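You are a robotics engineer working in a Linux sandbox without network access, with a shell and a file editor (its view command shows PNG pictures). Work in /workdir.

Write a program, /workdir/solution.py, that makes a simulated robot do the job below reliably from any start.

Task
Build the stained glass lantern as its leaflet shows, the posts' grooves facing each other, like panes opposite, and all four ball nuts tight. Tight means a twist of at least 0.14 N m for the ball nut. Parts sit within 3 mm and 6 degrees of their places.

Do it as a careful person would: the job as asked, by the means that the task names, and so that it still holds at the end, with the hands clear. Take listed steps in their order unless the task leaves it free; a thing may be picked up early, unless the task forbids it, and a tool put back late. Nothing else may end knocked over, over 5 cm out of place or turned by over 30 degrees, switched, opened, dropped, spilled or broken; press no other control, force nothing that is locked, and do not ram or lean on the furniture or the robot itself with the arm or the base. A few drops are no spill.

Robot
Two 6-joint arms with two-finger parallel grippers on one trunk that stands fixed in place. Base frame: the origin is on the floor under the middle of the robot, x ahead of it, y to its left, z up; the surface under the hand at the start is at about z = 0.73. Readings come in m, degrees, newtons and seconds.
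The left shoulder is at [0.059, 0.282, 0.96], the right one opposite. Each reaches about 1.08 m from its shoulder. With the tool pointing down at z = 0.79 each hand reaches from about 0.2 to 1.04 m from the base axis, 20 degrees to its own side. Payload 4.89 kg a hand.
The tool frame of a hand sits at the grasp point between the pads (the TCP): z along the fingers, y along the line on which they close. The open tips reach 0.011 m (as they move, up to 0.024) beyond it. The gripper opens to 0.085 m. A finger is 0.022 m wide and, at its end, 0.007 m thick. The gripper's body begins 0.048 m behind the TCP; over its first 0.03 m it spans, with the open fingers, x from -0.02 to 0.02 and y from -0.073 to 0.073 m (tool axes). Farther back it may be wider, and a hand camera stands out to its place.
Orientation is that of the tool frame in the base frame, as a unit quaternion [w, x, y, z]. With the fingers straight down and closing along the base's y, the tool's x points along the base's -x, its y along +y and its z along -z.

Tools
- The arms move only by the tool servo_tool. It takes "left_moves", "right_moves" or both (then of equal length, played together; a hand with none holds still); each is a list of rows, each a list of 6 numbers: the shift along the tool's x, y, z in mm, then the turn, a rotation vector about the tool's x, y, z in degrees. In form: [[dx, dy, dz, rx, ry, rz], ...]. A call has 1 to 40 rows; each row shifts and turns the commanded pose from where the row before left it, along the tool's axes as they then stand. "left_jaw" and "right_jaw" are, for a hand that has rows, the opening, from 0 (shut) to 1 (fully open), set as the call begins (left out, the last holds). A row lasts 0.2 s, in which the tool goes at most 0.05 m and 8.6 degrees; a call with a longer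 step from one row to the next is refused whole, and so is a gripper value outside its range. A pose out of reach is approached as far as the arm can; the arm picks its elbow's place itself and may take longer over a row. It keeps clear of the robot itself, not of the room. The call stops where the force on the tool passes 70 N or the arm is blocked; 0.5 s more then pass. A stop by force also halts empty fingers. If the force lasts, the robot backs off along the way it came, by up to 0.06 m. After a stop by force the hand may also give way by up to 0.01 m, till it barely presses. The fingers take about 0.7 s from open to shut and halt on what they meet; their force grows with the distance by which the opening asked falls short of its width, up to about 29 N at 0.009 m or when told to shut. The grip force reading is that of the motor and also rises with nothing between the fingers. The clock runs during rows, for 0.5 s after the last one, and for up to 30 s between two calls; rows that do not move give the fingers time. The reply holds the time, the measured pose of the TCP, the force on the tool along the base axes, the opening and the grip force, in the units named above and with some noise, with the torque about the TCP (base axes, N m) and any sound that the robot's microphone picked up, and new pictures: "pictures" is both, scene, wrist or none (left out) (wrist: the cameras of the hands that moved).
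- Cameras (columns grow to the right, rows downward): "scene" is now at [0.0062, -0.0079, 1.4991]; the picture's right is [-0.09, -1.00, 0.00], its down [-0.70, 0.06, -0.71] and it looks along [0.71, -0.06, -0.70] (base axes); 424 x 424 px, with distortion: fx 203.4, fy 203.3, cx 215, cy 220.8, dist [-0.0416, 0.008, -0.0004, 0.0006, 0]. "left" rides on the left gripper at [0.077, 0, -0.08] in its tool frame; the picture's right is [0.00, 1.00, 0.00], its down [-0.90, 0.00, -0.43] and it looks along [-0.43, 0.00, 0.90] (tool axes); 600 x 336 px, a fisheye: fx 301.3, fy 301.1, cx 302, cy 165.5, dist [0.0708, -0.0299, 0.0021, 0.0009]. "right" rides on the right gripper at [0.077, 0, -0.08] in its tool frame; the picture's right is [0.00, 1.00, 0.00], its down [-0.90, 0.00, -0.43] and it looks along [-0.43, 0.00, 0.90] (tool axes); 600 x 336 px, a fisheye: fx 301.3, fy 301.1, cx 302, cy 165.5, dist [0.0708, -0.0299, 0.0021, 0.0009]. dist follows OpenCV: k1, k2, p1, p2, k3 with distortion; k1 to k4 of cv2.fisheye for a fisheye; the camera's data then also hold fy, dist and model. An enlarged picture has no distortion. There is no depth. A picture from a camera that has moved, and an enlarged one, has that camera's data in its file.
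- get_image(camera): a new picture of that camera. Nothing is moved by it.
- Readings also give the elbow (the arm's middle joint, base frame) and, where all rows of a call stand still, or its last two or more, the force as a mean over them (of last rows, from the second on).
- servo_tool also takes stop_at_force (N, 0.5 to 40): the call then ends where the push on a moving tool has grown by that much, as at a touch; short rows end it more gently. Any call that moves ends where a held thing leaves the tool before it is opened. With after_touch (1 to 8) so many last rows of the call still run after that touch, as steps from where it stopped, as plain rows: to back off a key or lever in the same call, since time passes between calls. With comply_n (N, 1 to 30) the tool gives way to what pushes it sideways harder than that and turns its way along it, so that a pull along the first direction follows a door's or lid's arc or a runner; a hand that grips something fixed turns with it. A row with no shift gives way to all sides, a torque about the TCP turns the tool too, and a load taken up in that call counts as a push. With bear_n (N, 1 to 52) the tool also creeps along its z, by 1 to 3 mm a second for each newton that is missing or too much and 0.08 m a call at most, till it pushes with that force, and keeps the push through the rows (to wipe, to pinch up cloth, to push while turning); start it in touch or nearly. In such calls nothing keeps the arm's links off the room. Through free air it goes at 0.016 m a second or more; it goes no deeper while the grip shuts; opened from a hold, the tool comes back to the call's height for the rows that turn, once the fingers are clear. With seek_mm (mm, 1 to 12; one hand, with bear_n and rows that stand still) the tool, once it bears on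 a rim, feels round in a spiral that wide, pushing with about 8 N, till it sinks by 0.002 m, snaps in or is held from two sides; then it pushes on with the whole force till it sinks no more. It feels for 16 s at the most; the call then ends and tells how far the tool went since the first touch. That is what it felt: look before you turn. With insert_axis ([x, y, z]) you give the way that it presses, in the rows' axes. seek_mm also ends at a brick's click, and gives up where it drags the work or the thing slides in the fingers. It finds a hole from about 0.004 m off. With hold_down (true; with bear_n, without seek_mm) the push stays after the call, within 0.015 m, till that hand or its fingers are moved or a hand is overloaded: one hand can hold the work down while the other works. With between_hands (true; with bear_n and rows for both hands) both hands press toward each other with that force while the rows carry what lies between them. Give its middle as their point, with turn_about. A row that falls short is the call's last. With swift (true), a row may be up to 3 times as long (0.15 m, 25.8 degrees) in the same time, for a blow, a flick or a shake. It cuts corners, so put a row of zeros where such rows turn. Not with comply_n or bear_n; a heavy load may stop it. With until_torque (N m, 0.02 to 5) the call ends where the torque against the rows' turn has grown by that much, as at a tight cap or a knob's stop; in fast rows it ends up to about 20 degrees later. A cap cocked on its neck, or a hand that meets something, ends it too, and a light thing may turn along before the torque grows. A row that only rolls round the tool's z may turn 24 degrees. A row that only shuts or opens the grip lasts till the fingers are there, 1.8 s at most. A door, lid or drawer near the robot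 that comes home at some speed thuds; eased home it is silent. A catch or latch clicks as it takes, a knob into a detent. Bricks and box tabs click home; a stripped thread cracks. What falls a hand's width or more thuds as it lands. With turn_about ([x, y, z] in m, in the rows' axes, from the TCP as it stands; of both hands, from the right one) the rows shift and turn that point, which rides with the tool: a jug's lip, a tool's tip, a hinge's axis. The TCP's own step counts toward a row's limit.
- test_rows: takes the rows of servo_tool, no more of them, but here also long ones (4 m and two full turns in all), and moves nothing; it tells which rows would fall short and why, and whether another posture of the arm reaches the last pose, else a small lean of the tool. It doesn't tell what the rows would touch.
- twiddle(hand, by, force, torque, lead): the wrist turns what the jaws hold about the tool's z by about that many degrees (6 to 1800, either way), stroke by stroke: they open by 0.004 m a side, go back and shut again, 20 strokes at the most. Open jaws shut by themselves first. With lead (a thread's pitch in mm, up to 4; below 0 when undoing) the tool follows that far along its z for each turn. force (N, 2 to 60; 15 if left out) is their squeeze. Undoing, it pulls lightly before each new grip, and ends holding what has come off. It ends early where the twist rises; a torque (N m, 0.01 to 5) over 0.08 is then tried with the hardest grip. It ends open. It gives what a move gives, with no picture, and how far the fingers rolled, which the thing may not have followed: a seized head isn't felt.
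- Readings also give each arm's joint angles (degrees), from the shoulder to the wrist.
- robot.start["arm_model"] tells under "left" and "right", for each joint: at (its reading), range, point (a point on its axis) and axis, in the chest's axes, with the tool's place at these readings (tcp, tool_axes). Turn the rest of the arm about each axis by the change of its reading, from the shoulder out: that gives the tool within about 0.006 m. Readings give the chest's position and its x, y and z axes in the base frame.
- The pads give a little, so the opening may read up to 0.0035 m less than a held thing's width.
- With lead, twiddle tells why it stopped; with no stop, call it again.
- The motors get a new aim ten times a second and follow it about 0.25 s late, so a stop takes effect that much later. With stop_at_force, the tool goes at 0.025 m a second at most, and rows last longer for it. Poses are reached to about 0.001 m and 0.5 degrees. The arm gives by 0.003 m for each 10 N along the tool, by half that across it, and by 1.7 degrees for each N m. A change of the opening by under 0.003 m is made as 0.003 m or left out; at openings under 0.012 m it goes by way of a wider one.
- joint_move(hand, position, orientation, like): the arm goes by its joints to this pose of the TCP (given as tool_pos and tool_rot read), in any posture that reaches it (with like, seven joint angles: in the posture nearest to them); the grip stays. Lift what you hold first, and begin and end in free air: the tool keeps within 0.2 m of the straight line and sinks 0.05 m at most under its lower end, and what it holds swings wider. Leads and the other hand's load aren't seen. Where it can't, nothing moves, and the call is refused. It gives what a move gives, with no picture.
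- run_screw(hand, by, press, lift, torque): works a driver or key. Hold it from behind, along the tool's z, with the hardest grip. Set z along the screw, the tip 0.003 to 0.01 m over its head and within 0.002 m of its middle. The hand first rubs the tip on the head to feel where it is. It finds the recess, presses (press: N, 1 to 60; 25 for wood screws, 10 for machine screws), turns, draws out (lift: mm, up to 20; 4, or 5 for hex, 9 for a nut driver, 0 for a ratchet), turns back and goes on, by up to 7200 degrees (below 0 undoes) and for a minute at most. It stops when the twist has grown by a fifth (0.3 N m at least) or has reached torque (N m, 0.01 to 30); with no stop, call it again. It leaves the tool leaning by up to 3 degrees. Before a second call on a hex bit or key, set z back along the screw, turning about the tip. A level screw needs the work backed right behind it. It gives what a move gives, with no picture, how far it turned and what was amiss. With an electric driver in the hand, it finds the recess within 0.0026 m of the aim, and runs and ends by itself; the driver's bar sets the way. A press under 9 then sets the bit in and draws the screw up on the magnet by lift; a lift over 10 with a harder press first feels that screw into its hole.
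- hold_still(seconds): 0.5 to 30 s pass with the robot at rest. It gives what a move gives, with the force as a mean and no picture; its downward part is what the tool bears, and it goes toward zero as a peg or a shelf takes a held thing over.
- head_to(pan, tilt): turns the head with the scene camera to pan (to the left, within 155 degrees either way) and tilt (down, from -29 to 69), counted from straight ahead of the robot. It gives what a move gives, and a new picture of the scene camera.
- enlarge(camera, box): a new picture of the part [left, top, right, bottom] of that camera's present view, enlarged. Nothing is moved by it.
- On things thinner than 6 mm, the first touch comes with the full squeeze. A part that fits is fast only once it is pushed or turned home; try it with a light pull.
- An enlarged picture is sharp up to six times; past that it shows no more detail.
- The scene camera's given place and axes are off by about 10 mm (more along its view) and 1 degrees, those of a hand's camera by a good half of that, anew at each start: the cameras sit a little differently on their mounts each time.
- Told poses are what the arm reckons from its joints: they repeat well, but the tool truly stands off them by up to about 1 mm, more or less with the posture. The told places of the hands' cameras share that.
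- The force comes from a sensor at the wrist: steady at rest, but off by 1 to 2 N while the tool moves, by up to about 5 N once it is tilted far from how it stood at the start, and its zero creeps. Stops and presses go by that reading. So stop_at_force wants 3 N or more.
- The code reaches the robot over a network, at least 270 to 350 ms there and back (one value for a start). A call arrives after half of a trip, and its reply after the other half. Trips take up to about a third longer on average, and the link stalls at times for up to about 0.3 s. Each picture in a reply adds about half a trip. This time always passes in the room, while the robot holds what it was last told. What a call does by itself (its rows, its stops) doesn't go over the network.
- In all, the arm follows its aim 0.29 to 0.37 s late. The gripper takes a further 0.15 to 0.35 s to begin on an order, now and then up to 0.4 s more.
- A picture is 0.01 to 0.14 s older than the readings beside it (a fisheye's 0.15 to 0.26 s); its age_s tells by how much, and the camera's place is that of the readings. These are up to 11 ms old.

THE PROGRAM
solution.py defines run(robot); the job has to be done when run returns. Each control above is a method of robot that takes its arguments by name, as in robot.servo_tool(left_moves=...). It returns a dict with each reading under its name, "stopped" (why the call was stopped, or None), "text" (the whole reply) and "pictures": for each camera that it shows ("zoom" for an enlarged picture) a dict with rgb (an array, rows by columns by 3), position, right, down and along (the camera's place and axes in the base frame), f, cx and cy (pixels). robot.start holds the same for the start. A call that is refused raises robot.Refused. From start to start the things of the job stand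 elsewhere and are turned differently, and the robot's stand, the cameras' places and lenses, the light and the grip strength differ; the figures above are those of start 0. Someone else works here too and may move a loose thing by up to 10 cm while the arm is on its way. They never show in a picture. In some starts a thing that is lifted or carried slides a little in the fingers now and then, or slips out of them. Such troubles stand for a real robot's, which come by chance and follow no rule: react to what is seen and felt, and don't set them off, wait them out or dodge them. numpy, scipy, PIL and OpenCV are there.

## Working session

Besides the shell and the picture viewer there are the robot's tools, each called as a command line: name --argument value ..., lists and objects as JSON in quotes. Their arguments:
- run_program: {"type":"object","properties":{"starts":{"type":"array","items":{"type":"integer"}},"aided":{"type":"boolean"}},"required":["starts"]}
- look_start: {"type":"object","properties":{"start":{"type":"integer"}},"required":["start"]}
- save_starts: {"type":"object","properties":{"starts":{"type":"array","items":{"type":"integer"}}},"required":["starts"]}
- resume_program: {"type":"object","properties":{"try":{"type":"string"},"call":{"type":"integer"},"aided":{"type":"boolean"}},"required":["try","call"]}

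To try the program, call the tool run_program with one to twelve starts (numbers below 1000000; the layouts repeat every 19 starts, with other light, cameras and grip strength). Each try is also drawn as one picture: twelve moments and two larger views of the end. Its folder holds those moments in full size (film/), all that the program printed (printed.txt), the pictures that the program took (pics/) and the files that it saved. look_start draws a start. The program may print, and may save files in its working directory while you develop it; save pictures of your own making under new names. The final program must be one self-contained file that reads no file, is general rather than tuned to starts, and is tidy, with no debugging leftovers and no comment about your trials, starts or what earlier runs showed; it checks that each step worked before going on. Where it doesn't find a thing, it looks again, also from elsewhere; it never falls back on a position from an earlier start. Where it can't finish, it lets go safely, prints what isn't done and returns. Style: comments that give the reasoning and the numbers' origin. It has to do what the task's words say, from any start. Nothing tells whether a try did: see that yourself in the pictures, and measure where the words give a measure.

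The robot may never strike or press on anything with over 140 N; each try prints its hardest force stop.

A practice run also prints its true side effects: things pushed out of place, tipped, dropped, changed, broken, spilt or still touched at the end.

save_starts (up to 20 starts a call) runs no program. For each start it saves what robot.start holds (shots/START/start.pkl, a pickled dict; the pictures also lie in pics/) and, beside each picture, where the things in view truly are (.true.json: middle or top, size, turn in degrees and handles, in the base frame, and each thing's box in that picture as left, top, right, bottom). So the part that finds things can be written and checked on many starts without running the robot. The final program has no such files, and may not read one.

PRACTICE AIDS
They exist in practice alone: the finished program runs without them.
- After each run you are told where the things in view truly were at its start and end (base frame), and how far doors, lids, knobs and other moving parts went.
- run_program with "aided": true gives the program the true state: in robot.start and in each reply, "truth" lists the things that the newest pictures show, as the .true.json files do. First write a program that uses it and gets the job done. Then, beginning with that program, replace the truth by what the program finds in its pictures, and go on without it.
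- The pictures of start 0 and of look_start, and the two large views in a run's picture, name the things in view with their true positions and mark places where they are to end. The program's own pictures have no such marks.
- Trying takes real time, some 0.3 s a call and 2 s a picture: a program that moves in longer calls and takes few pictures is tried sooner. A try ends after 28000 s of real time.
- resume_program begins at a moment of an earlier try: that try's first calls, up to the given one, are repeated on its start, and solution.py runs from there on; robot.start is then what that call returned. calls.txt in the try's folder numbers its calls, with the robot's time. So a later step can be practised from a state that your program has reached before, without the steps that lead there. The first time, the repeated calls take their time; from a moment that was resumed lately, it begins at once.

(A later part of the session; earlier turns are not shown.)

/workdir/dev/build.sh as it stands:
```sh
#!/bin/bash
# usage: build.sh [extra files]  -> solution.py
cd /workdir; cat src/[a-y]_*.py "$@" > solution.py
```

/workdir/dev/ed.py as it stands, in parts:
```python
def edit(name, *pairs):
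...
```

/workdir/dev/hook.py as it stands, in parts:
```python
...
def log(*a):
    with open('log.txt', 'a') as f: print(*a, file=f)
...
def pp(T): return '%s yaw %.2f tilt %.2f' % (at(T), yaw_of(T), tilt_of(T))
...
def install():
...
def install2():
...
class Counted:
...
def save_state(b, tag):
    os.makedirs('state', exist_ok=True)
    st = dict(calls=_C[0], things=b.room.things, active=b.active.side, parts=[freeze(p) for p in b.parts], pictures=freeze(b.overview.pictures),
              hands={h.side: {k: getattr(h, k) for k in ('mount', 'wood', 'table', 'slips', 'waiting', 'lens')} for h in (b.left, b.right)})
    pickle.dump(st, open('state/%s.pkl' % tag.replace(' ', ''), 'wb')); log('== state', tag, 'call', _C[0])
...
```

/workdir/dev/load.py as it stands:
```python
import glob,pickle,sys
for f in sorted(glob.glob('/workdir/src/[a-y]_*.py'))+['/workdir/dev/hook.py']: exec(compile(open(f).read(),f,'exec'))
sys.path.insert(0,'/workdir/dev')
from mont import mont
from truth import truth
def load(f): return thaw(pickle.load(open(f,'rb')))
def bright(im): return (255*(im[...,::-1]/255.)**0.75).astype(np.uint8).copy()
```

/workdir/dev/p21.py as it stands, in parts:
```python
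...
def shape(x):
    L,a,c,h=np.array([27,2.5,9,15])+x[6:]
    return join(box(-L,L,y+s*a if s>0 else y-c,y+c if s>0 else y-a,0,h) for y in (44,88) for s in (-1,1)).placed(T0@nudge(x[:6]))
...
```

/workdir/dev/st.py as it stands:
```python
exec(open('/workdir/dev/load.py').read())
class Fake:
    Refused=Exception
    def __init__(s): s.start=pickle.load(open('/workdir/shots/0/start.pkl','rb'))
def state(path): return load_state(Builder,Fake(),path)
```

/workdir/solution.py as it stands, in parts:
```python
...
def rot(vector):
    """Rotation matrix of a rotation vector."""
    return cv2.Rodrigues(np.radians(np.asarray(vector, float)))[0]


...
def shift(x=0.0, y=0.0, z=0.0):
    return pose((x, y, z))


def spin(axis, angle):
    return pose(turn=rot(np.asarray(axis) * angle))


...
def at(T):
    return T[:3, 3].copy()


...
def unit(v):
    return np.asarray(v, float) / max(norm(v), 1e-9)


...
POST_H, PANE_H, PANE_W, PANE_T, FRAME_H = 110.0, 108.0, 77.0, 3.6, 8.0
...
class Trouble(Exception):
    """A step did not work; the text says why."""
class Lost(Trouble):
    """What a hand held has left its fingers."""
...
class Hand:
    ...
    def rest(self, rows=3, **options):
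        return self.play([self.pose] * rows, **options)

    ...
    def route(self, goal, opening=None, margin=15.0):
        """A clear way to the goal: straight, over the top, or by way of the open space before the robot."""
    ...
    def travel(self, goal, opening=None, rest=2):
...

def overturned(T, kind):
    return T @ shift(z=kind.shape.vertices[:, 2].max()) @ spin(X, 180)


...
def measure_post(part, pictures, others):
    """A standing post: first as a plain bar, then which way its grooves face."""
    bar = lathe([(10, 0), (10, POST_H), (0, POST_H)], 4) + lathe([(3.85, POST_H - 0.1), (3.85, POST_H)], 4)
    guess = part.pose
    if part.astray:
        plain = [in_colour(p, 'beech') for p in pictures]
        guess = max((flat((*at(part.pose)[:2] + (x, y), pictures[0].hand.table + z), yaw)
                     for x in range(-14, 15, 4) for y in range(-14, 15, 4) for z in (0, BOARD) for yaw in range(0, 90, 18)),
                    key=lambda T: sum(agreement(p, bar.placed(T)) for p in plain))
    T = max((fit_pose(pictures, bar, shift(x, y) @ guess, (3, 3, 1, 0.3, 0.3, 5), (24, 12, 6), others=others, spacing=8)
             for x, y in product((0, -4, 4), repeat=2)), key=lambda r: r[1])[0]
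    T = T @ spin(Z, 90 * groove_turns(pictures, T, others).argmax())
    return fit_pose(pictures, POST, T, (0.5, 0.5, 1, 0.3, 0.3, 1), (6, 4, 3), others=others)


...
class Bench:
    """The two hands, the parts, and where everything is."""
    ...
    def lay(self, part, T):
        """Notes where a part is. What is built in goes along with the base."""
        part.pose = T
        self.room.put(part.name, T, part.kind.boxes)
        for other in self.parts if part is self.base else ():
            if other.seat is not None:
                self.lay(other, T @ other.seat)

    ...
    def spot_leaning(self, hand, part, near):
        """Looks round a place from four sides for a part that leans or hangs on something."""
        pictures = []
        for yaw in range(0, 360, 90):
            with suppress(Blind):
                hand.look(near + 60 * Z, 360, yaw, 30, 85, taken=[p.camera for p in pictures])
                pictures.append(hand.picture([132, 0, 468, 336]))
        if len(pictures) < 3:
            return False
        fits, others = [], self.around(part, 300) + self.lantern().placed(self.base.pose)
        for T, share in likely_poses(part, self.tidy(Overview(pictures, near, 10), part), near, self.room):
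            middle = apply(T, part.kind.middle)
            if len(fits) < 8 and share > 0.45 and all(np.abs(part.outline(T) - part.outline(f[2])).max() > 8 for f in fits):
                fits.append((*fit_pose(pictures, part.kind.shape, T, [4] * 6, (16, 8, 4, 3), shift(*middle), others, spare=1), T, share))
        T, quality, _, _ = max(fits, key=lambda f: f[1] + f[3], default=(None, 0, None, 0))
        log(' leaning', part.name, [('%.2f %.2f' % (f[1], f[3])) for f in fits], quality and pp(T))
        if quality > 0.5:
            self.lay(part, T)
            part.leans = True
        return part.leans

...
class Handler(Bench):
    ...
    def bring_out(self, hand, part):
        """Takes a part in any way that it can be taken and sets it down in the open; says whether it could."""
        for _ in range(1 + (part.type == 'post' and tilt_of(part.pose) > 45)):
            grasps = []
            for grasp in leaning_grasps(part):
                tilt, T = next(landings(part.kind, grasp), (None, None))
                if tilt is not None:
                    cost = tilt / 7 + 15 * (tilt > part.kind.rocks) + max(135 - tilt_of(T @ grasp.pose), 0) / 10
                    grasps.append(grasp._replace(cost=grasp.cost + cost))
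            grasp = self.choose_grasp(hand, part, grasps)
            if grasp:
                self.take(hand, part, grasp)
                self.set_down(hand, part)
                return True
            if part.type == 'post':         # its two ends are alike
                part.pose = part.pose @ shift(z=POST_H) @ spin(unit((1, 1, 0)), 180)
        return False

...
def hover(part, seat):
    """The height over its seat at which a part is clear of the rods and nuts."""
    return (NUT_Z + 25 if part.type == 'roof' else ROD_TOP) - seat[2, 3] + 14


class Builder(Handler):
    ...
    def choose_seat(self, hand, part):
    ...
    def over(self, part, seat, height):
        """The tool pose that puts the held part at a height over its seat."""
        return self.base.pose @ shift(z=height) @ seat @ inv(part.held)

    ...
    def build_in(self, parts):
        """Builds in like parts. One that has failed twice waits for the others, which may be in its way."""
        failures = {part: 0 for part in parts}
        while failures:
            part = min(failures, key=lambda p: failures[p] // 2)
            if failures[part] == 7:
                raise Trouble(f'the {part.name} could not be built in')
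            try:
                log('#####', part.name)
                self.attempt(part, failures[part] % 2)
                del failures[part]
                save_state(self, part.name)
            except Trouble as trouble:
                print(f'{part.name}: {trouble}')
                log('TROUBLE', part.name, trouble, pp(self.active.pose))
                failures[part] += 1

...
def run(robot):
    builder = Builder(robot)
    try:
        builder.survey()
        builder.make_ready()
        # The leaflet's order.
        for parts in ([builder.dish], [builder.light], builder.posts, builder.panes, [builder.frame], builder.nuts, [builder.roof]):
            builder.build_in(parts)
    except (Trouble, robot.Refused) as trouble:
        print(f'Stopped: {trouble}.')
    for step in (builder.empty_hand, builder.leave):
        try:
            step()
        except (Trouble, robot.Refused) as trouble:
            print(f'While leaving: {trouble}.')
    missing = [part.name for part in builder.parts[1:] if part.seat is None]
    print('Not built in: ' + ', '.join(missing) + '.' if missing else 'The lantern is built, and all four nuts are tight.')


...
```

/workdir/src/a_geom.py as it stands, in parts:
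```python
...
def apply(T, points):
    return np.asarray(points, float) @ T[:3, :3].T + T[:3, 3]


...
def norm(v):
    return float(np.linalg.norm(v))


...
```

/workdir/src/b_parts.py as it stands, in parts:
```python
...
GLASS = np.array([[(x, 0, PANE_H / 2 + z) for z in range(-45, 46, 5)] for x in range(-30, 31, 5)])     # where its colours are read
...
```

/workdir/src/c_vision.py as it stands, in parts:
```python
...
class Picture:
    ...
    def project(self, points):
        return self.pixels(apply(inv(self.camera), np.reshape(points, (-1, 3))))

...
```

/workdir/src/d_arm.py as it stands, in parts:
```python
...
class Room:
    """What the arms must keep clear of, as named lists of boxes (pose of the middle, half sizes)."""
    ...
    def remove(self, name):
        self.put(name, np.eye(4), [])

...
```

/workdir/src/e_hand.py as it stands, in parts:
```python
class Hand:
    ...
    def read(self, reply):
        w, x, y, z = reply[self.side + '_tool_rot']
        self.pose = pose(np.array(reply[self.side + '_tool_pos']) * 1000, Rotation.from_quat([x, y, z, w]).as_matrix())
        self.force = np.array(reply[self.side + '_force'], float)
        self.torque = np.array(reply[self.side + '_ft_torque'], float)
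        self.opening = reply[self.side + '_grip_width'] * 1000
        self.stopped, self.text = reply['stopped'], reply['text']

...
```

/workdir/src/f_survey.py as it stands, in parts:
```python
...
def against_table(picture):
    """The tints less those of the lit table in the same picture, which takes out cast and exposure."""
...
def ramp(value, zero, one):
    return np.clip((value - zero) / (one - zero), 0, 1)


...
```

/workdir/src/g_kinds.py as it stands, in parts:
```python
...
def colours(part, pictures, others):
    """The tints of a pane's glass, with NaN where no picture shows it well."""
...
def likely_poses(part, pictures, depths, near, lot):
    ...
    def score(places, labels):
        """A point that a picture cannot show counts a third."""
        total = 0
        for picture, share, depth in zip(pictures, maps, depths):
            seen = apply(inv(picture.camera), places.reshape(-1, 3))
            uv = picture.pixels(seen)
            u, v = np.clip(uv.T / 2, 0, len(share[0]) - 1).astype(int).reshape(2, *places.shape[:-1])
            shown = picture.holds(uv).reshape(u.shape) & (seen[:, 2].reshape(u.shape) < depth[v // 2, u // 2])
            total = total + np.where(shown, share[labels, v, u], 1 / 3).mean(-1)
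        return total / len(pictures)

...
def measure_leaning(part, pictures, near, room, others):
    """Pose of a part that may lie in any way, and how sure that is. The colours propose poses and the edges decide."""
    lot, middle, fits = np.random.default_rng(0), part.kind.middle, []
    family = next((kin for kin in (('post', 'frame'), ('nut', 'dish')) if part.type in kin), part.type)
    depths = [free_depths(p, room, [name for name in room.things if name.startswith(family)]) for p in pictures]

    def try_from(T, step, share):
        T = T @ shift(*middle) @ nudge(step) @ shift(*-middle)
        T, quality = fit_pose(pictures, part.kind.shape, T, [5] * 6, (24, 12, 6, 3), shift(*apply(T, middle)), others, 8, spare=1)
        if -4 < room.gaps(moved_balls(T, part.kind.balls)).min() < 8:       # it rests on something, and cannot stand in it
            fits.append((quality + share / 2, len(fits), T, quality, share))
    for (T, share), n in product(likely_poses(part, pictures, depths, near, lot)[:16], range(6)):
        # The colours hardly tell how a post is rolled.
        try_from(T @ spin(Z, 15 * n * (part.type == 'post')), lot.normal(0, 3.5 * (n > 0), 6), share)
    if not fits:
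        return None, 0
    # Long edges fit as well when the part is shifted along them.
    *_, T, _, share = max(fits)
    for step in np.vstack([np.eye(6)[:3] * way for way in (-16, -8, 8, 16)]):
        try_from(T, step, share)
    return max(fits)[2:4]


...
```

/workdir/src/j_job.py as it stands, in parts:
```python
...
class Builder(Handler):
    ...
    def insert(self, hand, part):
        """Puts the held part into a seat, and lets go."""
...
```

```bash
cd /workdir; sed -i 's|share\[labels, v, u\], 1 / 3)|share[labels, v, u], 0.2)|; s/cannot show counts a third/cannot show counts a fifth/' src/g_kinds.py; grep -n "def against_table" -A14 src/*.py; grep -n "^GLASS" -A1 src/*.py; cat > dev/q25.py <<'E'
exec(open('/workdir/dev/st.py').read())
for f,k in (('101',0),('104',1),('105',0),('106',0)):
    f=sorted(glob.glob('runs/027_start%s/data/*_lean_*'%f))[k]
    part,P,near,things,others=load(f); room=Room(); room.things=things; room.remove(part.name)
    T,q=measure_leaning(part,P,near,room,others); print(f,q, np.isfinite(part.colours[...,0]).sum(), part.colours.shape)
    if not q: continue
    strong = np.nan_to_num(np.linalg.norm(part.colours, axis=2)) > 0.35
    tones, labels = kmeans2(part.colours[strong], 4, minit='++', seed=0)
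    pts=apply(T,GLASS[strong])
    for l,t in enumerate(tones):
        print('  tone',t,(labels==l).sum(),[np.median(against_table(p)[tuple(np.clip(p.project(pts[labels==l])[:,::-1].astype(int),0,599).T)],axis=0)[:2] for p in P])
E
OMP_NUM_THREADS=2 python dev/q25.py
```

```text
src/f_survey.py:19:def against_table(picture):
src/f_survey.py-20-    """The tints less those of the lit table in the same picture, which takes out cast and exposure."""
src/f_survey.py-21-    out = tints(picture.rgb) - np.r_[picture.hand.wood, 0].astype(np.float32)
src/f_survey.py-22-    pixels = out[::4, ::4].reshape(-1, 3)
src/f_survey.py-23-    wood = pixels[(np.abs(pixels[:, :2]) < (0.06, 0.1)).all(1), 2]
src/f_survey.py-24-    wood = wood if len(wood) > 0.04 * len(pixels) else pixels[:, 2] - 0.3       # else paper or wall fills it
src/f_survey.py-25-    out[..., 2] -= np.median(wood[wood > np.percentile(wood, 80) - 0.2])
src/f_survey.py-26-    return out
src/f_survey.py-27-
src/f_survey.py-28-
src/f_survey.py-29-def ramp(value, zero, one):
src/f_survey.py-30-    return np.clip((value - zero) / (one - zero), 0, 1)
src/f_survey.py-31-
src/f_survey.py-32-
src/f_survey.py-33-# How much a pixel looks like each material. Measured against the table: brass (0.07, 0.6, -0.2), in a
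src/b_parts.py:60:GLASS = np.array([[(x, 0, PANE_H / 2 + z) for z in range(-45, 46, 5)] for x in range(-30, 31, 5)])     # where its colours are read
src/b_parts.py-61-
runs/027_start101/data/090_lean_pane2.pkl 0.9284322261810303 247 (13, 19, 2)
  tone [0.03 0.72] 88 [array([0.05, 0.82], dtype=float32), array([0.  , 0.55], dtype=float32), array([0.02, 0.42], dtype=float32), array([-0.03,  0.07], dtype=float32)]
  tone [ 0.76 -0.39] 47 [array([ 0.96, -0.17], dtype=float32), array([0.39, 0.33], dtype=float32), array([ 0.44, -0.11], dtype=float32), array([0.04, 0.07], dtype=float32)]
  tone [ 0.29 -0.41] 10 [array([0.06, 0.6 ], dtype=float32), array([0.05, 0.69], dtype=float32), array([0.05, 0.35], dtype=float32), array([-0.03, -0.  ], dtype=float32)]
  tone [-0.3   0.47] 34 [array([-0.29,  0.66], dtype=float32), array([-0.06,  0.5 ], dtype=float32), array([-0.18,  0.4 ], dtype=float32), array([-0.05,  0.03], dtype=float32)]
runs/027_start104/data/118_lean_pane4.pkl 0.8804348111152649 247 (13, 19, 2)
  tone [-0.7  -0.75] 46 [array([-0.09, -0.28], dtype=float32), array([-0.57, -0.67], dtype=float32), array([-0.18, -0.34], dtype=float32), array([-0.83, -0.74], dtype=float32)]
  tone [-0.44 -0.78] 17 [array([-0.1 , -0.26], dtype=float32), array([-0.68, -0.73], dtype=float32), array([-0.39, -0.47], dtype=float32), array([-1.04, -0.79], dtype=float32)]
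  tone [-0.71 -0.09] 52 [array([-0.12, -0.23], dtype=float32), array([-0.67, -0.13], dtype=float32), array([-0.14, -0.13], dtype=float32), array([-1.04, -0.2 ], dtype=float32)]
  tone [-0.19 -0.48] 10 [array([-0.09, -0.17], dtype=float32), array([-0.17, -0.05], dtype=float32), array([-0.15, -0.18], dtype=float32), array([-0.21, -0.11], dtype=float32)]
runs/027_start105/data/094_lean_pane2.pkl 0.9411764740943909 247 (13, 19, 2)
  tone [0.03 0.74] 93 [array([0.03, 0.77], dtype=float32), array([0.02, 0.77], dtype=float32), array([0.03, 0.89], dtype=float32), array([0.03, 0.67], dtype=float32)]
  tone [ 0.76 -0.21] 42 [array([ 0.75, -0.11], dtype=float32), array([ 0.89, -0.3 ], dtype=float32), array([ 0.94, -0.19], dtype=float32), array([ 0.65, -0.14], dtype=float32)]
  tone [-0.31  0.51] 34 [array([-0.29,  0.58], dtype=float32), array([-0.13,  0.51], dtype=float32), array([-0.49,  0.66], dtype=float32), array([-0.21,  0.57], dtype=float32)]
  tone [ 0.47 -0.3 ] 11 [array([0.09, 0.19], dtype=float32), array([ 0.15, -0.03], dtype=float32), array([0.09, 0.19], dtype=float32), array([ 0.15, -0.07], dtype=float32)]
runs/027_start106/data/103_lean_pane3.pkl 0.9375 247 (13, 19, 2)
  tone [-0.37 -0.69] 11 [array([-0.27, -0.21], dtype=float32), array([-0.17, -0.23], dtype=float32), array([-0.42, -0.22], dtype=float32), array([-0.55, -0.22], dtype=float32)]
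  tone [-0.93 -0.15] 39 [array([-1.26, -0.2 ], dtype=float32), array([-0.29, -0.22], dtype=float32), array([-1.43, -0.2 ], dtype=float32), array([-1.33, -0.2 ], dtype=float32)]
  tone [-0.31 -0.33] 10 [array([-0.09, -0.11], dtype=float32), array([-0.12, -0.2 ], dtype=float32), array([-0.09, -0.11], dtype=float32), array([-0.1 , -0.14], dtype=float32)]
  tone [-0.58 -0.69] 49 [array([-0.96, -0.78], dtype=float32), array([-0.2 , -0.44], dtype=float32), array([-1.05, -0.8 ], dtype=float32), array([-0.64, -0.76], dtype=float32)]
```

```bash
cd /workdir; python - <<'E'
import sys; sys.path.insert(0,'dev'); from ed import edit
edit('g', "        return GLASS[strong], [lambda a, b, l, t=t: ramp(np.hypot(a - t[0], b - t[1]) / norm(t), 0.7, 0.35) for t in tones], labels",
"        return GLASS[strong], [partial(like_glass, complex(*tone)) for tone in tones], labels",
"def markings(part, lot):", '''def like_glass(tone, a, b, _):
    """How much a pixel looks like glass of a tone. The light and the slant change its strength, but hardly its hue."""
    ratio = (a + 1j * b) / tone
    return ramp(ratio.real, 0.2, 0.5) * ramp(np.abs(np.angle(ratio, deg=True)), 30, 15)


def markings(part, lot):''')
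E
OMP_NUM_THREADS=1 OPENBLAS_NUM_THREADS=1 python dev/q24.py 'runs/027_start10[0134567]' 2 1
```

```text
start100/data/123_lean_frame.pkl 9.1s q 0.93 (array([728.39, -68.36, 831.53]), 110)
    0.78 [729. -69. 834.] 114 -> 0.93 [728. -68. 832.] 110 gap 0.2
start100/data/130_lean_frame.pkl 9.2s q 0.89 (array([728.55, -68.54, 831.62]), 110)
    0.79 [728. -70. 832.] 111 -> 0.89 [729. -69. 832.] 110 gap 0.4
start103/data/055_lean_post2.pkl 6.8s q 0.91 (array([726.14,  -8.04, 807.01]), 0)
    0.84 [726.  -7. 817.] 177 -> 0.85 [726.  -8. 807.]   0 gap -1.2
start101/data/090_lean_pane2.pkl 10.9s q 0.92 (array([650.32,  44.72, 775.56]), 82)
    0.52 [647.  51. 774.]  78 -> 0.92 [650.  45. 776.]  81 gap 0.9
start103/data/057_lean_post2.pkl 5.5s q 0.93 (array([725.92,  -7.88, 807.2 ]), 180)
    0.85 [725.  -8. 807.]   2 -> 0.70 [726.  -8. 807.]   0 gap -1.3
start104/data/114_lean_pane4.pkl 11.0s q 0.80 (array([563.75, -30.85, 880.67]), 126)
    0.42 [555. -34. 881.]  48 -> 0.77 [564. -31. 881.]  53 gap 1.9
start104/data/118_lean_pane4.pkl 10.6s q 0.88 (array([563.45, -30.96, 880.84]), 54)
    0.48 [556. -34. 882.]  50 -> 0.88 [563. -31. 881.]  53 gap 2.2
start106/data/103_lean_pane3.pkl 7.3s q 0.93 (array([655.48,  40.22, 744.5 ]), 87)
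    0.83 [655.  35. 744.]  87 -> 0.93 [655.  40. 745.]  87 gap -0.0
start105/data/094_lean_pane2.pkl 10.4s q 0.94 (array([704.72, -19.31, 793.9 ]), 40)
    0.78 [704. -15. 803.]  36 -> 0.91 [705. -19. 794.]  39 gap -0.7
start107/data/043_lean_post2.pkl 7.4s q 0.85 (array([ 630.46, -209.36,  766.27]), 94)
    0.85 [ 643. -222.  772.] 129 -> 0.51 [ 644. -223.  771.] 128 gap -7.9
start107/data/046_lean_post2.pkl 7.2s q 0.79 (array([ 630.27, -209.58,  766.55]), 87)
    0.86 [ 642. -222.  770.]  47 -> 0.48 [ 642. -218.  775.]  48 gap -6.0
```

```bash
cd /workdir; python - <<'E'
import sys; sys.path.insert(0,'dev'); from ed import edit
edit('g', '''def overturned(T, kind):
    return T @ shift(z=kind.shape.vertices[:, 2].max()) @ spin(X, 180)''','''def overturned(T, kind):
    """End for end in the same place. A post, whose grooves swap, and the frame are then just as they were."""
    return T @ shift(z=kind.shape.vertices[:, 2].max()) @ spin(unit((1, 1, 0)), 180)''',
'''    guess = part.pose
    if part.astray:''','''    guess = part.pose
    if part.astray and not part.leans:''',
'''    return max(fits)[2:4]
''','''    T, quality = max(fits)[2:4]
    return overturned(T, part.kind) if part.type in ('post', 'frame') and T[2, 2] < 0 else T, quality
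''')
edit('i','''            if part.type == 'post':         # its two ends are alike
                part.pose = part.pose @ shift(z=POST_H) @ spin(unit((1, 1, 0)), 180)''','''            if part.type == 'post':         # its two ends are alike
                part.pose = overturned(part.pose, part.kind)''')
edit('h','''        if quality > 0.5:
            self.lay(part, T)
            part.leans = True''','''        if quality > 0.65:
            self.lay(part, T)
            part.leans = True''')
edit('j','''            except Trouble as trouble:
                print(f'{part.name}: {trouble}')
                log('TROUBLE', ''','''            except (Trouble, ValueError) as trouble:        # the latter where a fit has nothing to go on
                print(f'{part.name}: {trouble}')
                log('TROUBLE', ''')
edit('k','''    except (Trouble, robot.Refused) as trouble:
        print(f'Stopped: {trouble}.')''','''    except Exception as trouble:        # whatever has ended the work, the hands still let go and leave
        print(f'Stopped: {trouble}.')''')
E
cat dev/t7.py | head -40; cat > dev/t8.py <<'E'

_run = run
def run(robot):
    install(); install2(); S = int(os.getcwd().split('_start')[-1]); lot = np.random.default_rng(S)
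    s0 = Bench.survey
    def survey(b): s0(b); save_state(b, 'survey')
    Bench.survey = survey
    l0, b0, a0, done = Builder.line_up, Builder.build_in, Builder.attempt, set()
    def line_up(b, hand, part):
        if part.name in DROPS[S % len(DROPS)] and part.name not in done:
            done.add(part.name); seat = b.choose_seat(hand, part); goal = b.over(part, seat, hover(part, seat))
            for _ in range(20):
                way = unit(at(hand.pose) * [1, 1, 0] - at(goal) * [1, 1, 0]); way = rot(Z * lot.uniform(-50, 50)) @ way * lot.uniform(15, 75)
                T = shift(*way + Z * lot.uniform(0, 25)) @ goal @ spin(Z, lot.uniform(-40, 40))
                if hand.route(T): break
            hand.travel(T); log('EXPERIMENT drop', part.name, pp(hand.pose @ part.held))
            hand.rest(opening=part.width + 12); hand.rest(opening=0); raise Lost('dropped for a test')
        return l0(b, hand, part)
    def build_in(b, parts):
        if parts[0].type == 'nut' and 'roof' not in DROPS[S % len(DROPS)]: raise Trouble('experiment over')
        b0(b, parts)
    def attempt(b, *a):
        try: a0(b, *a)
        except Trouble: raise
        except Exception:
            import traceback; print(traceback.format_exc()); raise
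    Builder.line_up, Builder.build_in, Builder.attempt = line_up, build_in, attempt
    _run(Counted(robot))
DROPS = [('pane 4', 'frame', 'post 4'), ('pane 2', 'frame', 'light'), ('pane 3', 'frame', 'dish'), ('pane 1', 'frame', 'post 2')]
E
dev/build.sh dev/hook.py dev/t8.py; python -c "import ast;ast.parse(open('solution.py').read())"
```

```text
_run = run
def finish(b):
    try:
        if b.dish.seat is None: b.make_ready()
        for parts in ([b.dish],[b.light],b.posts,b.panes,[b.frame],b.nuts,[b.roof]): b.build_in([p for p in parts if p.seat is None])
        print('done')
    except Trouble as t: log('END',t); print(t)
    b.empty_hand(); b.active.park()
def run(robot):
    install(); install2(); S = int(os.getcwd().split('_start')[-1])
    s0 = Bench.survey
    def survey(b): s0(b); save_state(b, 'survey')
    Bench.survey = survey
    b0 = Builder.build_in
    def build_in(b, parts):
        if S in EXPERIMENTS: EXPERIMENTS[S](b, parts)
        b0(b, parts)
    Builder.build_in = build_in
    _run(Counted(robot))
def lay_pane(k):
    def f(b, parts):
        if parts is b.panes:
            for p in b.panes: b.locate(b.use(b.left), p)
            log('EXPERIMENT lay pane', b.bring_out(b.left, b.panes[k]))
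    return f
def drop(kind, k, share, up=0):
    """lets the k-th of a kind fall at a share of its way to the lantern"""
    def f(b, parts):
        if parts[0].type == kind:
            l0, done = b.line_up, []
            def line_up(hand, part):
                if part is parts[k] and not done:
                    done.append(1); seat = b.choose_seat(hand, part); poses = hand.route(b.over(part, seat, hover(part, seat)))
                    hand.play(poses[:max(int(len(poses) * share), 1)]); log('EXPERIMENT drop', pp(hand.pose @ part.held))
                    hand.rest(opening=part.width + 12); hand.rest(opening=0); raise Lost('dropped for a test')
                return l0(hand, part)
            b.line_up = line_up
    return f
def topple(kind, tilts):
```

run_program --starts '[100,101,102,103,104,107,108,109]'

```text
start 100: the program ran to its end; ended at 1475 s after 641 calls; force stops 0; side effects: none; picture: runs/028_start100/film.png
truly, at the start (base frame, m): lantern base middle [0.679, -0.02, 0.805], turned -3.0 degrees; candle dish middle [0.431, -0.273, 0.736], turned 29.0 degrees; tea light middle [0.682, -0.16, 0.748], turned -56.0 degrees; grooved corner post middle [0.648, 0.239, 0.795], turned -175.0 degrees; grooved corner post middle [0.653, 0.195, 0.795], turned 95.0 degrees; grooved corner post middle [0.657, 0.151, 0.795], turned -85.0 degrees; grooved corner post middle [0.661, 0.107, 0.795], turned 95.0 degrees; tulip pane middle [0.778, 0.253, 0.794], turned -175.0 degrees; diamond pane middle [0.79, 0.122, 0.794], turned -175.0 degrees; tulip pane middle [0.782, 0.209, 0.794], turned -175.0 degrees; diamond pane middle [0.786, 0.165, 0.794], turned -175.0 degrees; top frame middle [0.783, -0.207, 0.756], turned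 90.0 degrees; lantern roof middle [0.833, -0.01, 0.756], turned -164.0 degrees; ball nut middle [0.829, -0.365, 0.74], turned 119.0 degrees; ball nut middle [0.541, -0.128, 0.74], turned -171.0 degrees; ball nut middle [0.873, -0.14, 0.74], turned 14.0 degrees
truly, at the end (base frame, m): lantern base middle [0.679, -0.02, 0.805], turned -3.0 degrees; candle dish middle [0.679, -0.02, 0.758], turned 25.0 degrees; tea light middle [0.68, -0.02, 0.763], turned -88.0 degrees; grooved corner post middle [0.727, 0.022, 0.807], turned 177.0 degrees; grooved corner post middle [0.722, -0.068, 0.807], turned 87.0 degrees; grooved corner post middle [0.637, 0.027, 0.807], turned -94.0 degrees; grooved corner post middle [0.631, -0.062, 0.807], turned 88.0 degrees; tulip pane middle [0.682, 0.024, 0.806], turned 177.0 degrees; diamond pane middle [0.634, -0.018, 0.806], turned -93.0 degrees; tulip pane middle [0.678, -0.065, 0.806], turned 177.0 degrees; diamond pane middle [0.724, -0.022, 0.806], turned -93.0 degrees; top frame middle [0.68, -0.021, 0.866], turned 86.0 degrees; lantern roof middle [0.833, -0.01, 0.756], turned -164.0 degrees; ball nut middle [0.829, -0.365, 0.74], turned 119.0 degrees; ball nut middle [0.382, -0.063, 0.742], turned 92.0 degrees; ball nut middle [0.873, -0.14, 0.74], turned 14.0 degrees
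post 4: dropped for a test
pane 4: dropped for a test
frame: dropped for a test
Stopped: experiment over.
Not built in: nut 1, nut 2, nut 3, nut 4, roof.

start 101: the program ran to its end; ended at 1592 s after 712 calls; force stops 0; side effects: none; picture: runs/028_start101/film.png
truly, at the start (base frame, m): lantern base middle [0.627, -0.076, 0.805], turned 82.0 degrees; candle dish middle [0.554, -0.278, 0.746], turned 42.0 degrees; tea light middle [0.505, -0.03, 0.738], turned 34.0 degrees; grooved corner post middle [0.604, 0.248, 0.795], turned 162.0 degrees; grooved corner post middle [0.59, 0.206, 0.795], turned 72.0 degrees; grooved corner post middle [0.576, 0.164, 0.795], turned -108.0 degrees; grooved corner post middle [0.562, 0.122, 0.795], turned 72.0 degrees; tulip pane middle [0.728, 0.208, 0.794], turned 162.0 degrees; diamond pane middle [0.686, 0.083, 0.794], turned 162.0 degrees; tulip pane middle [0.714, 0.166, 0.794], turned 162.0 degrees; diamond pane middle [0.7, 0.125, 0.794], turned 162.0 degrees; top frame middle [0.723, -0.288, 0.756], turned 100.0 degrees; lantern roof middle [0.68, -0.456, 0.764], turned -118.0 degrees; ball nut middle [0.802, -0.413, 0.75], turned -122.0 degrees; ball nut middle [0.739, -0.157, 0.74], turned 104.0 degrees; ball nut middle [0.466, -0.364, 0.74], turned -143.0 degrees
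truly, at the end (base frame, m): lantern base middle [0.627, -0.076, 0.805], turned 82.0 degrees; candle dish middle [0.627, -0.077, 0.758], turned 91.0 degrees; tea light middle [0.627, -0.078, 0.763], turned 48.0 degrees; grooved corner post middle [0.678, -0.038, 0.807], turned 172.0 degrees; grooved corner post middle [0.665, -0.128, 0.807], turned 82.0 degrees; grooved corner post middle [0.589, -0.025, 0.807], turned -97.0 degrees; grooved corner post middle [0.576, -0.115, 0.807], turned -8.0 degrees; tulip pane middle [0.672, -0.084, 0.806], turned 82.0 degrees; diamond pane middle [0.621, -0.121, 0.806], turned 172.0 degrees; tulip pane middle [0.583, -0.07, 0.806], turned 81.0 degrees; diamond pane middle [0.633, -0.032, 0.806], turned 172.0 degrees; top frame middle [0.627, -0.076, 0.866], turned 82.0 degrees; lantern roof middle [0.68, -0.456, 0.764], turned -118.0 degrees; ball nut middle [0.802, -0.413, 0.75], turned -122.0 degrees; ball nut middle [0.358, -0.046, 0.742], turned -95.0 degrees; ball nut middle [0.466, -0.364, 0.74], turned -143.0 degrees
light: dropped for a test
pane 2: dropped for a test
pane 2: the pane 2 does not come to lie well
frame: dropped for a test
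Stopped: experiment over.
Not built in: nut 1, nut 2, nut 3, nut 4, roof.

start 102: the program ran to its end; ended at 1451 s after 668 calls; force stops 0; side effects: none; picture: runs/028_start102/film.png
truly, at the start (base frame, m): lantern base middle [0.691, -0.058, 0.805], turned -175.0 degrees; candle dish middle [0.462, -0.368, 0.745], turned 179.0 degrees; tea light middle [0.726, -0.389, 0.748], turned 28.0 degrees; grooved corner post middle [0.538, 0.233, 0.795], turned 175.0 degrees; grooved corner post middle [0.534, 0.189, 0.795], turned 85.0 degrees; grooved corner post middle [0.53, 0.146, 0.795], turned -95.0 degrees; grooved corner post middle [0.526, 0.102, 0.795], turned 85.0 degrees; tulip pane middle [0.667, 0.223, 0.794], turned 175.0 degrees; diamond pane middle [0.655, 0.091, 0.794], turned 175.0 degrees; tulip pane middle [0.663, 0.179, 0.794], turned 175.0 degrees; diamond pane middle [0.659, 0.135, 0.794], turned 175.0 degrees; top frame middle [0.658, -0.259, 0.756], turned 93.0 degrees; lantern roof middle [0.523, -0.209, 0.766], turned -180.0 degrees; ball nut middle [0.683, -0.455, 0.74], turned 39.0 degrees; ball nut middle [0.614, -0.455, 0.74], turned -87.0 degrees; ball nut middle [0.47, -0.139, 0.74], turned -156.0 degrees
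truly, at the end (base frame, m): lantern base middle [0.663, -0.047, 0.805], turned -162.0 degrees; candle dish middle [0.663, -0.047, 0.758], turned -81.0 degrees; tea light middle [0.664, -0.047, 0.763], turned 29.0 degrees; grooved corner post middle [0.693, 0.01, 0.807], turned -161.0 degrees; grooved corner post middle [0.72, -0.075, 0.807], turned 108.0 degrees; grooved corner post middle [0.606, -0.018, 0.807], turned -72.0 degrees; grooved corner post middle [0.634, -0.104, 0.807], turned 20.0 degrees; tulip pane middle [0.649, -0.004, 0.806], turned -162.0 degrees; diamond pane middle [0.707, -0.032, 0.806], turned 108.0 degrees; tulip pane middle [0.677, -0.09, 0.806], turned -162.0 degrees; diamond pane middle [0.619, -0.06, 0.806], turned 108.0 degrees; top frame middle [0.663, -0.046, 0.866], turned 108.0 degrees; lantern roof middle [0.524, -0.209, 0.766], turned -180.0 degrees; ball nut middle [0.683, -0.455, 0.74], turned 39.0 degrees; ball nut middle [0.614, -0.455, 0.74], turned -87.0 degrees; ball nut middle [0.47, -0.139, 0.74], turned -156.0 degrees
dish: dropped for a test
dish: it slipped out of the fingers
pane 3: dropped for a test
frame: dropped for a test
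Stopped: experiment over.
Not built in: nut 1, nut 2, nut 3, nut 4, roof.

start 103: the program ran to its end; ended at 2954 s after 1085 calls; force stops 0; side effects: none; picture: runs/028_start103/film.png
truly, at the start (base frame, m): lantern base middle [0.833, -0.019, 0.805], turned 82.0 degrees; candle dish middle [0.68, -0.08, 0.736], turned 140.0 degrees; tea light middle [0.866, -0.343, 0.748], turned -62.0 degrees; grooved corner post middle [0.692, 0.268, 0.795], turned -175.0 degrees; grooved corner post middle [0.695, 0.224, 0.795], turned 95.0 degrees; grooved corner post middle [0.699, 0.18, 0.795], turned -85.0 degrees; grooved corner post middle [0.702, 0.136, 0.795], turned 95.0 degrees; tulip pane middle [0.821, 0.28, 0.794], turned -175.0 degrees; diamond pane middle [0.832, 0.148, 0.794], turned -175.0 degrees; tulip pane middle [0.825, 0.236, 0.794], turned -175.0 degrees; diamond pane middle [0.828, 0.192, 0.794], turned -175.0 degrees; top frame middle [0.851, -0.207, 0.756], turned 92.0 degrees; lantern roof middle [0.519, -0.313, 0.756], turned 41.0 degrees; ball nut middle [0.752, -0.189, 0.75], turned -172.0 degrees; ball nut middle [0.69, 0.016, 0.74], turned -155.0 degrees; ball nut middle [0.571, -0.073, 0.74], turned -102.0 degrees
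truly, at the end (base frame, m): lantern base middle [0.768, 0.006, 0.805], turned 85.0 degrees; candle dish middle [0.768, 0.006, 0.758], turned 167.0 degrees; tea light middle [0.768, 0.005, 0.763], turned -67.0 degrees; grooved corner post middle [0.816, 0.047, 0.807], turned 175.0 degrees; grooved corner post middle [0.719, -0.035, 0.807], turned -4.0 degrees; grooved corner post middle [0.727, 0.055, 0.807], turned -91.0 degrees; grooved corner post middle [0.808, -0.043, 0.807], turned 88.0 degrees; tulip pane middle [0.764, -0.039, 0.806], turned 175.0 degrees; diamond pane middle [0.722, 0.009, 0.806], turned 84.0 degrees; tulip pane middle [0.771, 0.051, 0.806], turned 175.0 degrees; diamond pane middle [0.812, 0.003, 0.806], turned 85.0 degrees; top frame middle [0.811, -0.047, 0.83], turned 59.0 degrees; lantern roof middle [0.519, -0.313, 0.756], turned 41.0 degrees; ball nut middle [0.429, -0.063, 0.742], turned 170.0 degrees; ball nut middle [0.457, 0.077, 0.742], turned -23.0 degrees; ball nut middle [0.571, -0.073, 0.74], turned -102.0 degrees
post 2: dropped for a test
pane 1: dropped for a test
pane 1: the pane 1 does not come to lie well
pane 1: the pane 1 is no longer where it was
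frame: dropped for a test
frame: the frame was not recognised
frame: the frame was not recognised
frame: the frame was not recognised
frame: the frame was not recognised
frame: the frame was not recognised
frame: the frame was not recognised
Stopped: the frame could not be built in.
Not built in: frame, nut 1, nut 2, nut 3, nut 4, roof.

start 104: the program ran to its end; ended at 1774 s after 756 calls; force stops 0; side effects: none; picture: runs/028_start104/film.png
truly, at the start (base frame, m): lantern base middle [0.569, -0.041, 0.805], turned -11.0 degrees; candle dish middle [0.573, -0.445, 0.736], turned -147.0 degrees; tea light middle [0.605, -0.366, 0.744], turned -18.0 degrees; grooved corner post middle [0.527, 0.265, 0.795], turned 163.0 degrees; grooved corner post middle [0.514, 0.223, 0.795], turned 73.0 degrees; grooved corner post middle [0.502, 0.18, 0.795], turned -107.0 degrees; grooved corner post middle [0.489, 0.138, 0.795], turned 73.0 degrees; tulip pane middle [0.652, 0.229, 0.794], turned 163.0 degrees; diamond pane middle [0.614, 0.103, 0.794], turned 163.0 degrees; tulip pane middle [0.639, 0.187, 0.794], turned 163.0 degrees; diamond pane middle [0.627, 0.145, 0.794], turned 163.0 degrees; top frame middle [0.633, -0.207, 0.756], turned 90.0 degrees; lantern roof middle [0.422, -0.344, 0.764], turned 168.0 degrees; ball nut middle [0.423, -0.023, 0.74], turned 156.0 degrees; ball nut middle [0.721, -0.126, 0.74], turned -106.0 degrees; ball nut middle [0.72, -0.322, 0.74], turned 22.0 degrees
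truly, at the end (base frame, m): lantern base middle [0.569, -0.041, 0.805], turned -11.0 degrees; candle dish middle [0.569, -0.04, 0.758], turned -123.0 degrees; tea light middle [0.569, -0.041, 0.763], turned 54.0 degrees; grooved corner post middle [0.622, -0.005, 0.807], turned 173.0 degrees; grooved corner post middle [0.605, -0.093, 0.807], turned 72.0 degrees; grooved corner post middle [0.533, 0.012, 0.807], turned -108.0 degrees; grooved corner post middle [0.516, -0.077, 0.807], turned 79.0 degrees; tulip pane middle [0.523, -0.033, 0.806], turned 79.0 degrees; diamond pane middle [0.56, -0.084, 0.806], turned -10.0 degrees; tulip pane middle [0.614, -0.049, 0.806], turned 79.0 degrees; diamond pane middle [0.578, 0.003, 0.806], turned 169.0 degrees; top frame middle [0.568, -0.04, 0.866], turned 79.0 degrees; lantern roof middle [0.422, -0.344, 0.764], turned 168.0 degrees; ball nut middle [0.334, 0.005, 0.742], turned -81.0 degrees; ball nut middle [0.335, -0.064, 0.742], turned -78.0 degrees; ball nut middle [0.72, -0.322, 0.74], turned 22.0 degrees
post 4: dropped for a test
pane 4: dropped for a test
pane 4: the pane 4 is no longer where it was
frame: dropped for a test
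Stopped: experiment over.
Not built in: nut 1, nut 2, nut 3, nut 4, roof.

start 107: the program ran to its end; ended at 3798 s after 2021 calls; force stops 0; side effects: none; picture: runs/028_start107/film.png
truly, at the start (base frame, m): lantern base middle [0.558, -0.156, 0.805], turned -93.0 degrees; candle dish middle [0.527, -0.346, 0.746], turned -13.0 degrees; tea light middle [0.453, -0.526, 0.738], turned -64.0 degrees; grooved corner post middle [0.452, 0.191, 0.795], turned 174.0 degrees; grooved corner post middle [0.447, 0.147, 0.795], turned 84.0 degrees; grooved corner post middle [0.443, 0.103, 0.795], turned -96.0 degrees; grooved corner post middle [0.438, 0.059, 0.795], turned 84.0 degrees; tulip pane middle [0.581, 0.179, 0.794], turned 174.0 degrees; diamond pane middle [0.568, 0.048, 0.794], turned 174.0 degrees; tulip pane middle [0.577, 0.135, 0.794], turned 174.0 degrees; diamond pane middle [0.572, 0.092, 0.794], turned 174.0 degrees; top frame middle [0.633, -0.307, 0.756], turned 90.0 degrees; lantern roof middle [0.366, -0.086, 0.756], turned 35.0 degrees; ball nut middle [0.693, -0.478, 0.74], turned -72.0 degrees; ball nut middle [0.403, -0.405, 0.74], turned 179.0 degrees; ball nut middle [0.397, -0.203, 0.74], turned 79.0 degrees
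truly, at the end (base frame, m): lantern base middle [0.559, -0.157, 0.805], turned -94.0 degrees; candle dish middle [0.558, -0.157, 0.758], turned 3.0 degrees; tea light middle [0.559, -0.157, 0.763], turned 23.0 degrees; grooved corner post middle [0.606, -0.115, 0.807], turned 176.0 degrees; grooved corner post middle [0.511, -0.199, 0.807], turned 82.0 degrees; grooved corner post middle [0.517, -0.109, 0.807], turned -93.0 degrees; grooved corner post middle [0.601, -0.205, 0.807], turned 87.0 degrees; tulip pane middle [0.515, -0.154, 0.806], turned 86.0 degrees; diamond pane middle [0.572, 0.045, 0.794], turned 175.0 degrees; tulip pane middle [0.604, -0.159, 0.806], turned 86.0 degrees; diamond pane middle [0.561, -0.112, 0.806], turned 176.0 degrees; top frame middle [0.633, -0.307, 0.756], turned 90.0 degrees; lantern roof middle [0.366, -0.086, 0.756], turned 35.0 degrees; ball nut middle [0.693, -0.478, 0.74], turned -72.0 degrees; ball nut middle [0.403, -0.405, 0.74], turned 179.0 degrees; ball nut middle [0.352, -0.173, 0.739], turned 110.0 degrees
nut 4: the nut 4 is no longer where it was
post 2: dropped for a test
pane 1: dropped for a test
pane 4: the pane 4 does not go in
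pane 4: the pane 4 does not go in
pane 4: the pane 4 does not go in
pane 4: the pane 4 does not go in
pane 4: the pane 4 does not go in
pane 4: the pane 4 sticks on its way down
pane 4: the pane 4 does not go in
Stopped: the pane 4 could not be built in.
Not built in: pane 4, frame, nut 1, nut 2, nut 3, nut 4, roof.

start 108: the program ran to its end; ended at 1626 s after 699 calls; force stops 0; side effects: none; picture: runs/028_start108/film.png
truly, at the start (base frame, m): lantern base middle [0.433, -0.043, 0.805], turned 90.0 degrees; candle dish middle [0.292, -0.203, 0.736], turned 110.0 degrees; tea light middle [0.452, -0.445, 0.738], turned -119.0 degrees; grooved corner post middle [0.504, 0.241, 0.795], turned -171.0 degrees; grooved corner post middle [0.511, 0.198, 0.795], turned 99.0 degrees; grooved corner post middle [0.518, 0.154, 0.795], turned -81.0 degrees; grooved corner post middle [0.524, 0.111, 0.795], turned 99.0 degrees; tulip pane middle [0.633, 0.262, 0.794], turned -171.0 degrees; diamond pane middle [0.652, 0.132, 0.794], turned -171.0 degrees; tulip pane middle [0.639, 0.219, 0.794], turned -171.0 degrees; diamond pane middle [0.646, 0.175, 0.794], turned -171.0 degrees; top frame middle [0.633, -0.207, 0.756], turned 90.0 degrees; lantern roof middle [0.619, -0.022, 0.756], turned -179.0 degrees; ball nut middle [0.429, -0.339, 0.744], turned -159.0 degrees; ball nut middle [0.417, -0.204, 0.74], turned -114.0 degrees; ball nut middle [0.65, -0.383, 0.74], turned 166.0 degrees
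truly, at the end (base frame, m): lantern base middle [0.433, -0.043, 0.805], turned 90.0 degrees; candle dish middle [0.433, -0.043, 0.758], turned 159.0 degrees; tea light middle [0.432, -0.042, 0.763], turned 105.0 degrees; grooved corner post middle [0.478, 0.002, 0.807], turned 179.0 degrees; grooved corner post middle [0.477, -0.088, 0.807], turned 90.0 degrees; grooved corner post middle [0.388, 0.002, 0.807], turned -92.0 degrees; grooved corner post middle [0.388, -0.087, 0.807], turned 0.0 degrees; tulip pane middle [0.434, 0.002, 0.806], turned -180.0 degrees; diamond pane middle [0.388, -0.043, 0.806], turned 90.0 degrees; tulip pane middle [0.433, -0.088, 0.806], turned 179.0 degrees; diamond pane middle [0.477, -0.043, 0.806], turned -90.0 degrees; top frame middle [0.433, -0.043, 0.866], turned 0.0 degrees; lantern roof middle [0.619, -0.022, 0.756], turned -179.0 degrees; ball nut middle [0.43, -0.339, 0.744], turned -159.0 degrees; ball nut middle [0.263, -0.037, 0.742], turned 61.0 degrees; ball nut middle [0.65, -0.383, 0.74], turned 166.0 degrees
post 4: dropped for a test
pane 4: dropped for a test
pane 4: it slipped out of the fingers
frame: dropped for a test
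Stopped: experiment over.
Not built in: nut 1, nut 2, nut 3, nut 4, roof.

start 109: the program ran to its end; ended at 758 s after 350 calls; force stops 0; side effects: none; picture: runs/028_start109/film.png
truly, at the start (base frame, m): lantern base middle [0.623, -0.115, 0.805], turned -86.0 degrees; candle dish middle [0.466, -0.172, 0.736], turned -80.0 degrees; tea light middle [0.409, -0.388, 0.738], turned 152.0 degrees; grooved corner post middle [0.441, 0.143, 0.795], turned 180.0 degrees; grooved corner post middle [0.441, 0.099, 0.795], turned 90.0 degrees; grooved corner post middle [0.441, 0.055, 0.795], turned -90.0 degrees; grooved corner post middle [0.441, 0.011, 0.795], turned 90.0 degrees; tulip pane middle [0.571, 0.144, 0.794], turned 180.0 degrees; diamond pane middle [0.571, 0.012, 0.794], turned 180.0 degrees; tulip pane middle [0.571, 0.1, 0.794], turned 180.0 degrees; diamond pane middle [0.571, 0.056, 0.794], turned 180.0 degrees; top frame middle [0.692, -0.313, 0.756], turned 89.0 degrees; lantern roof middle [0.382, -0.286, 0.756], turned -176.0 degrees; ball nut middle [0.578, -0.489, 0.74], turned 39.0 degrees; ball nut middle [0.752, -0.17, 0.74], turned 67.0 degrees; ball nut middle [0.468, -0.43, 0.74], turned -74.0 degrees
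truly, at the end (base frame, m): lantern base middle [0.623, -0.115, 0.805], turned -86.0 degrees; candle dish middle [0.623, -0.116, 0.758], turned -63.0 degrees; tea light middle [0.632, -0.671, 0.749], turned -141.0 degrees; grooved corner post middle [0.441, 0.143, 0.795], turned 180.0 degrees; grooved corner post middle [0.441, 0.099, 0.795], turned 90.0 degrees; grooved corner post middle [0.441, 0.055, 0.795], turned -90.0 degrees; grooved corner post middle [0.441, 0.011, 0.795], turned 90.0 degrees; tulip pane middle [0.571, 0.144, 0.794], turned 180.0 degrees; diamond pane middle [0.571, 0.012, 0.794], turned 180.0 degrees; tulip pane middle [0.571, 0.1, 0.794], turned 180.0 degrees; diamond pane middle [0.571, 0.056, 0.794], turned 180.0 degrees; top frame middle [0.692, -0.313, 0.756], turned 89.0 degrees; lantern roof middle [0.382, -0.286, 0.756], turned -176.0 degrees; ball nut middle [0.578, -0.489, 0.74], turned 41.0 degrees; ball nut middle [0.311, -0.063, 0.74], turned -18.0 degrees; ball nut middle [0.468, -0.43, 0.74], turned -74.0 degrees
light: dropped for a test
light: the light was not found
light: the light was not found
light: the light was not found
light: neither hand can get at the light
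light: the light was not found
light: neither hand can get at the light
Stopped: the light could not be built in.
Not built in: light, post 1, post 2, post 3, post 4, pane 1, pane 2, pane 3, pane 4, frame, nut 1, nut 2, nut 3, nut 4, roof.
```

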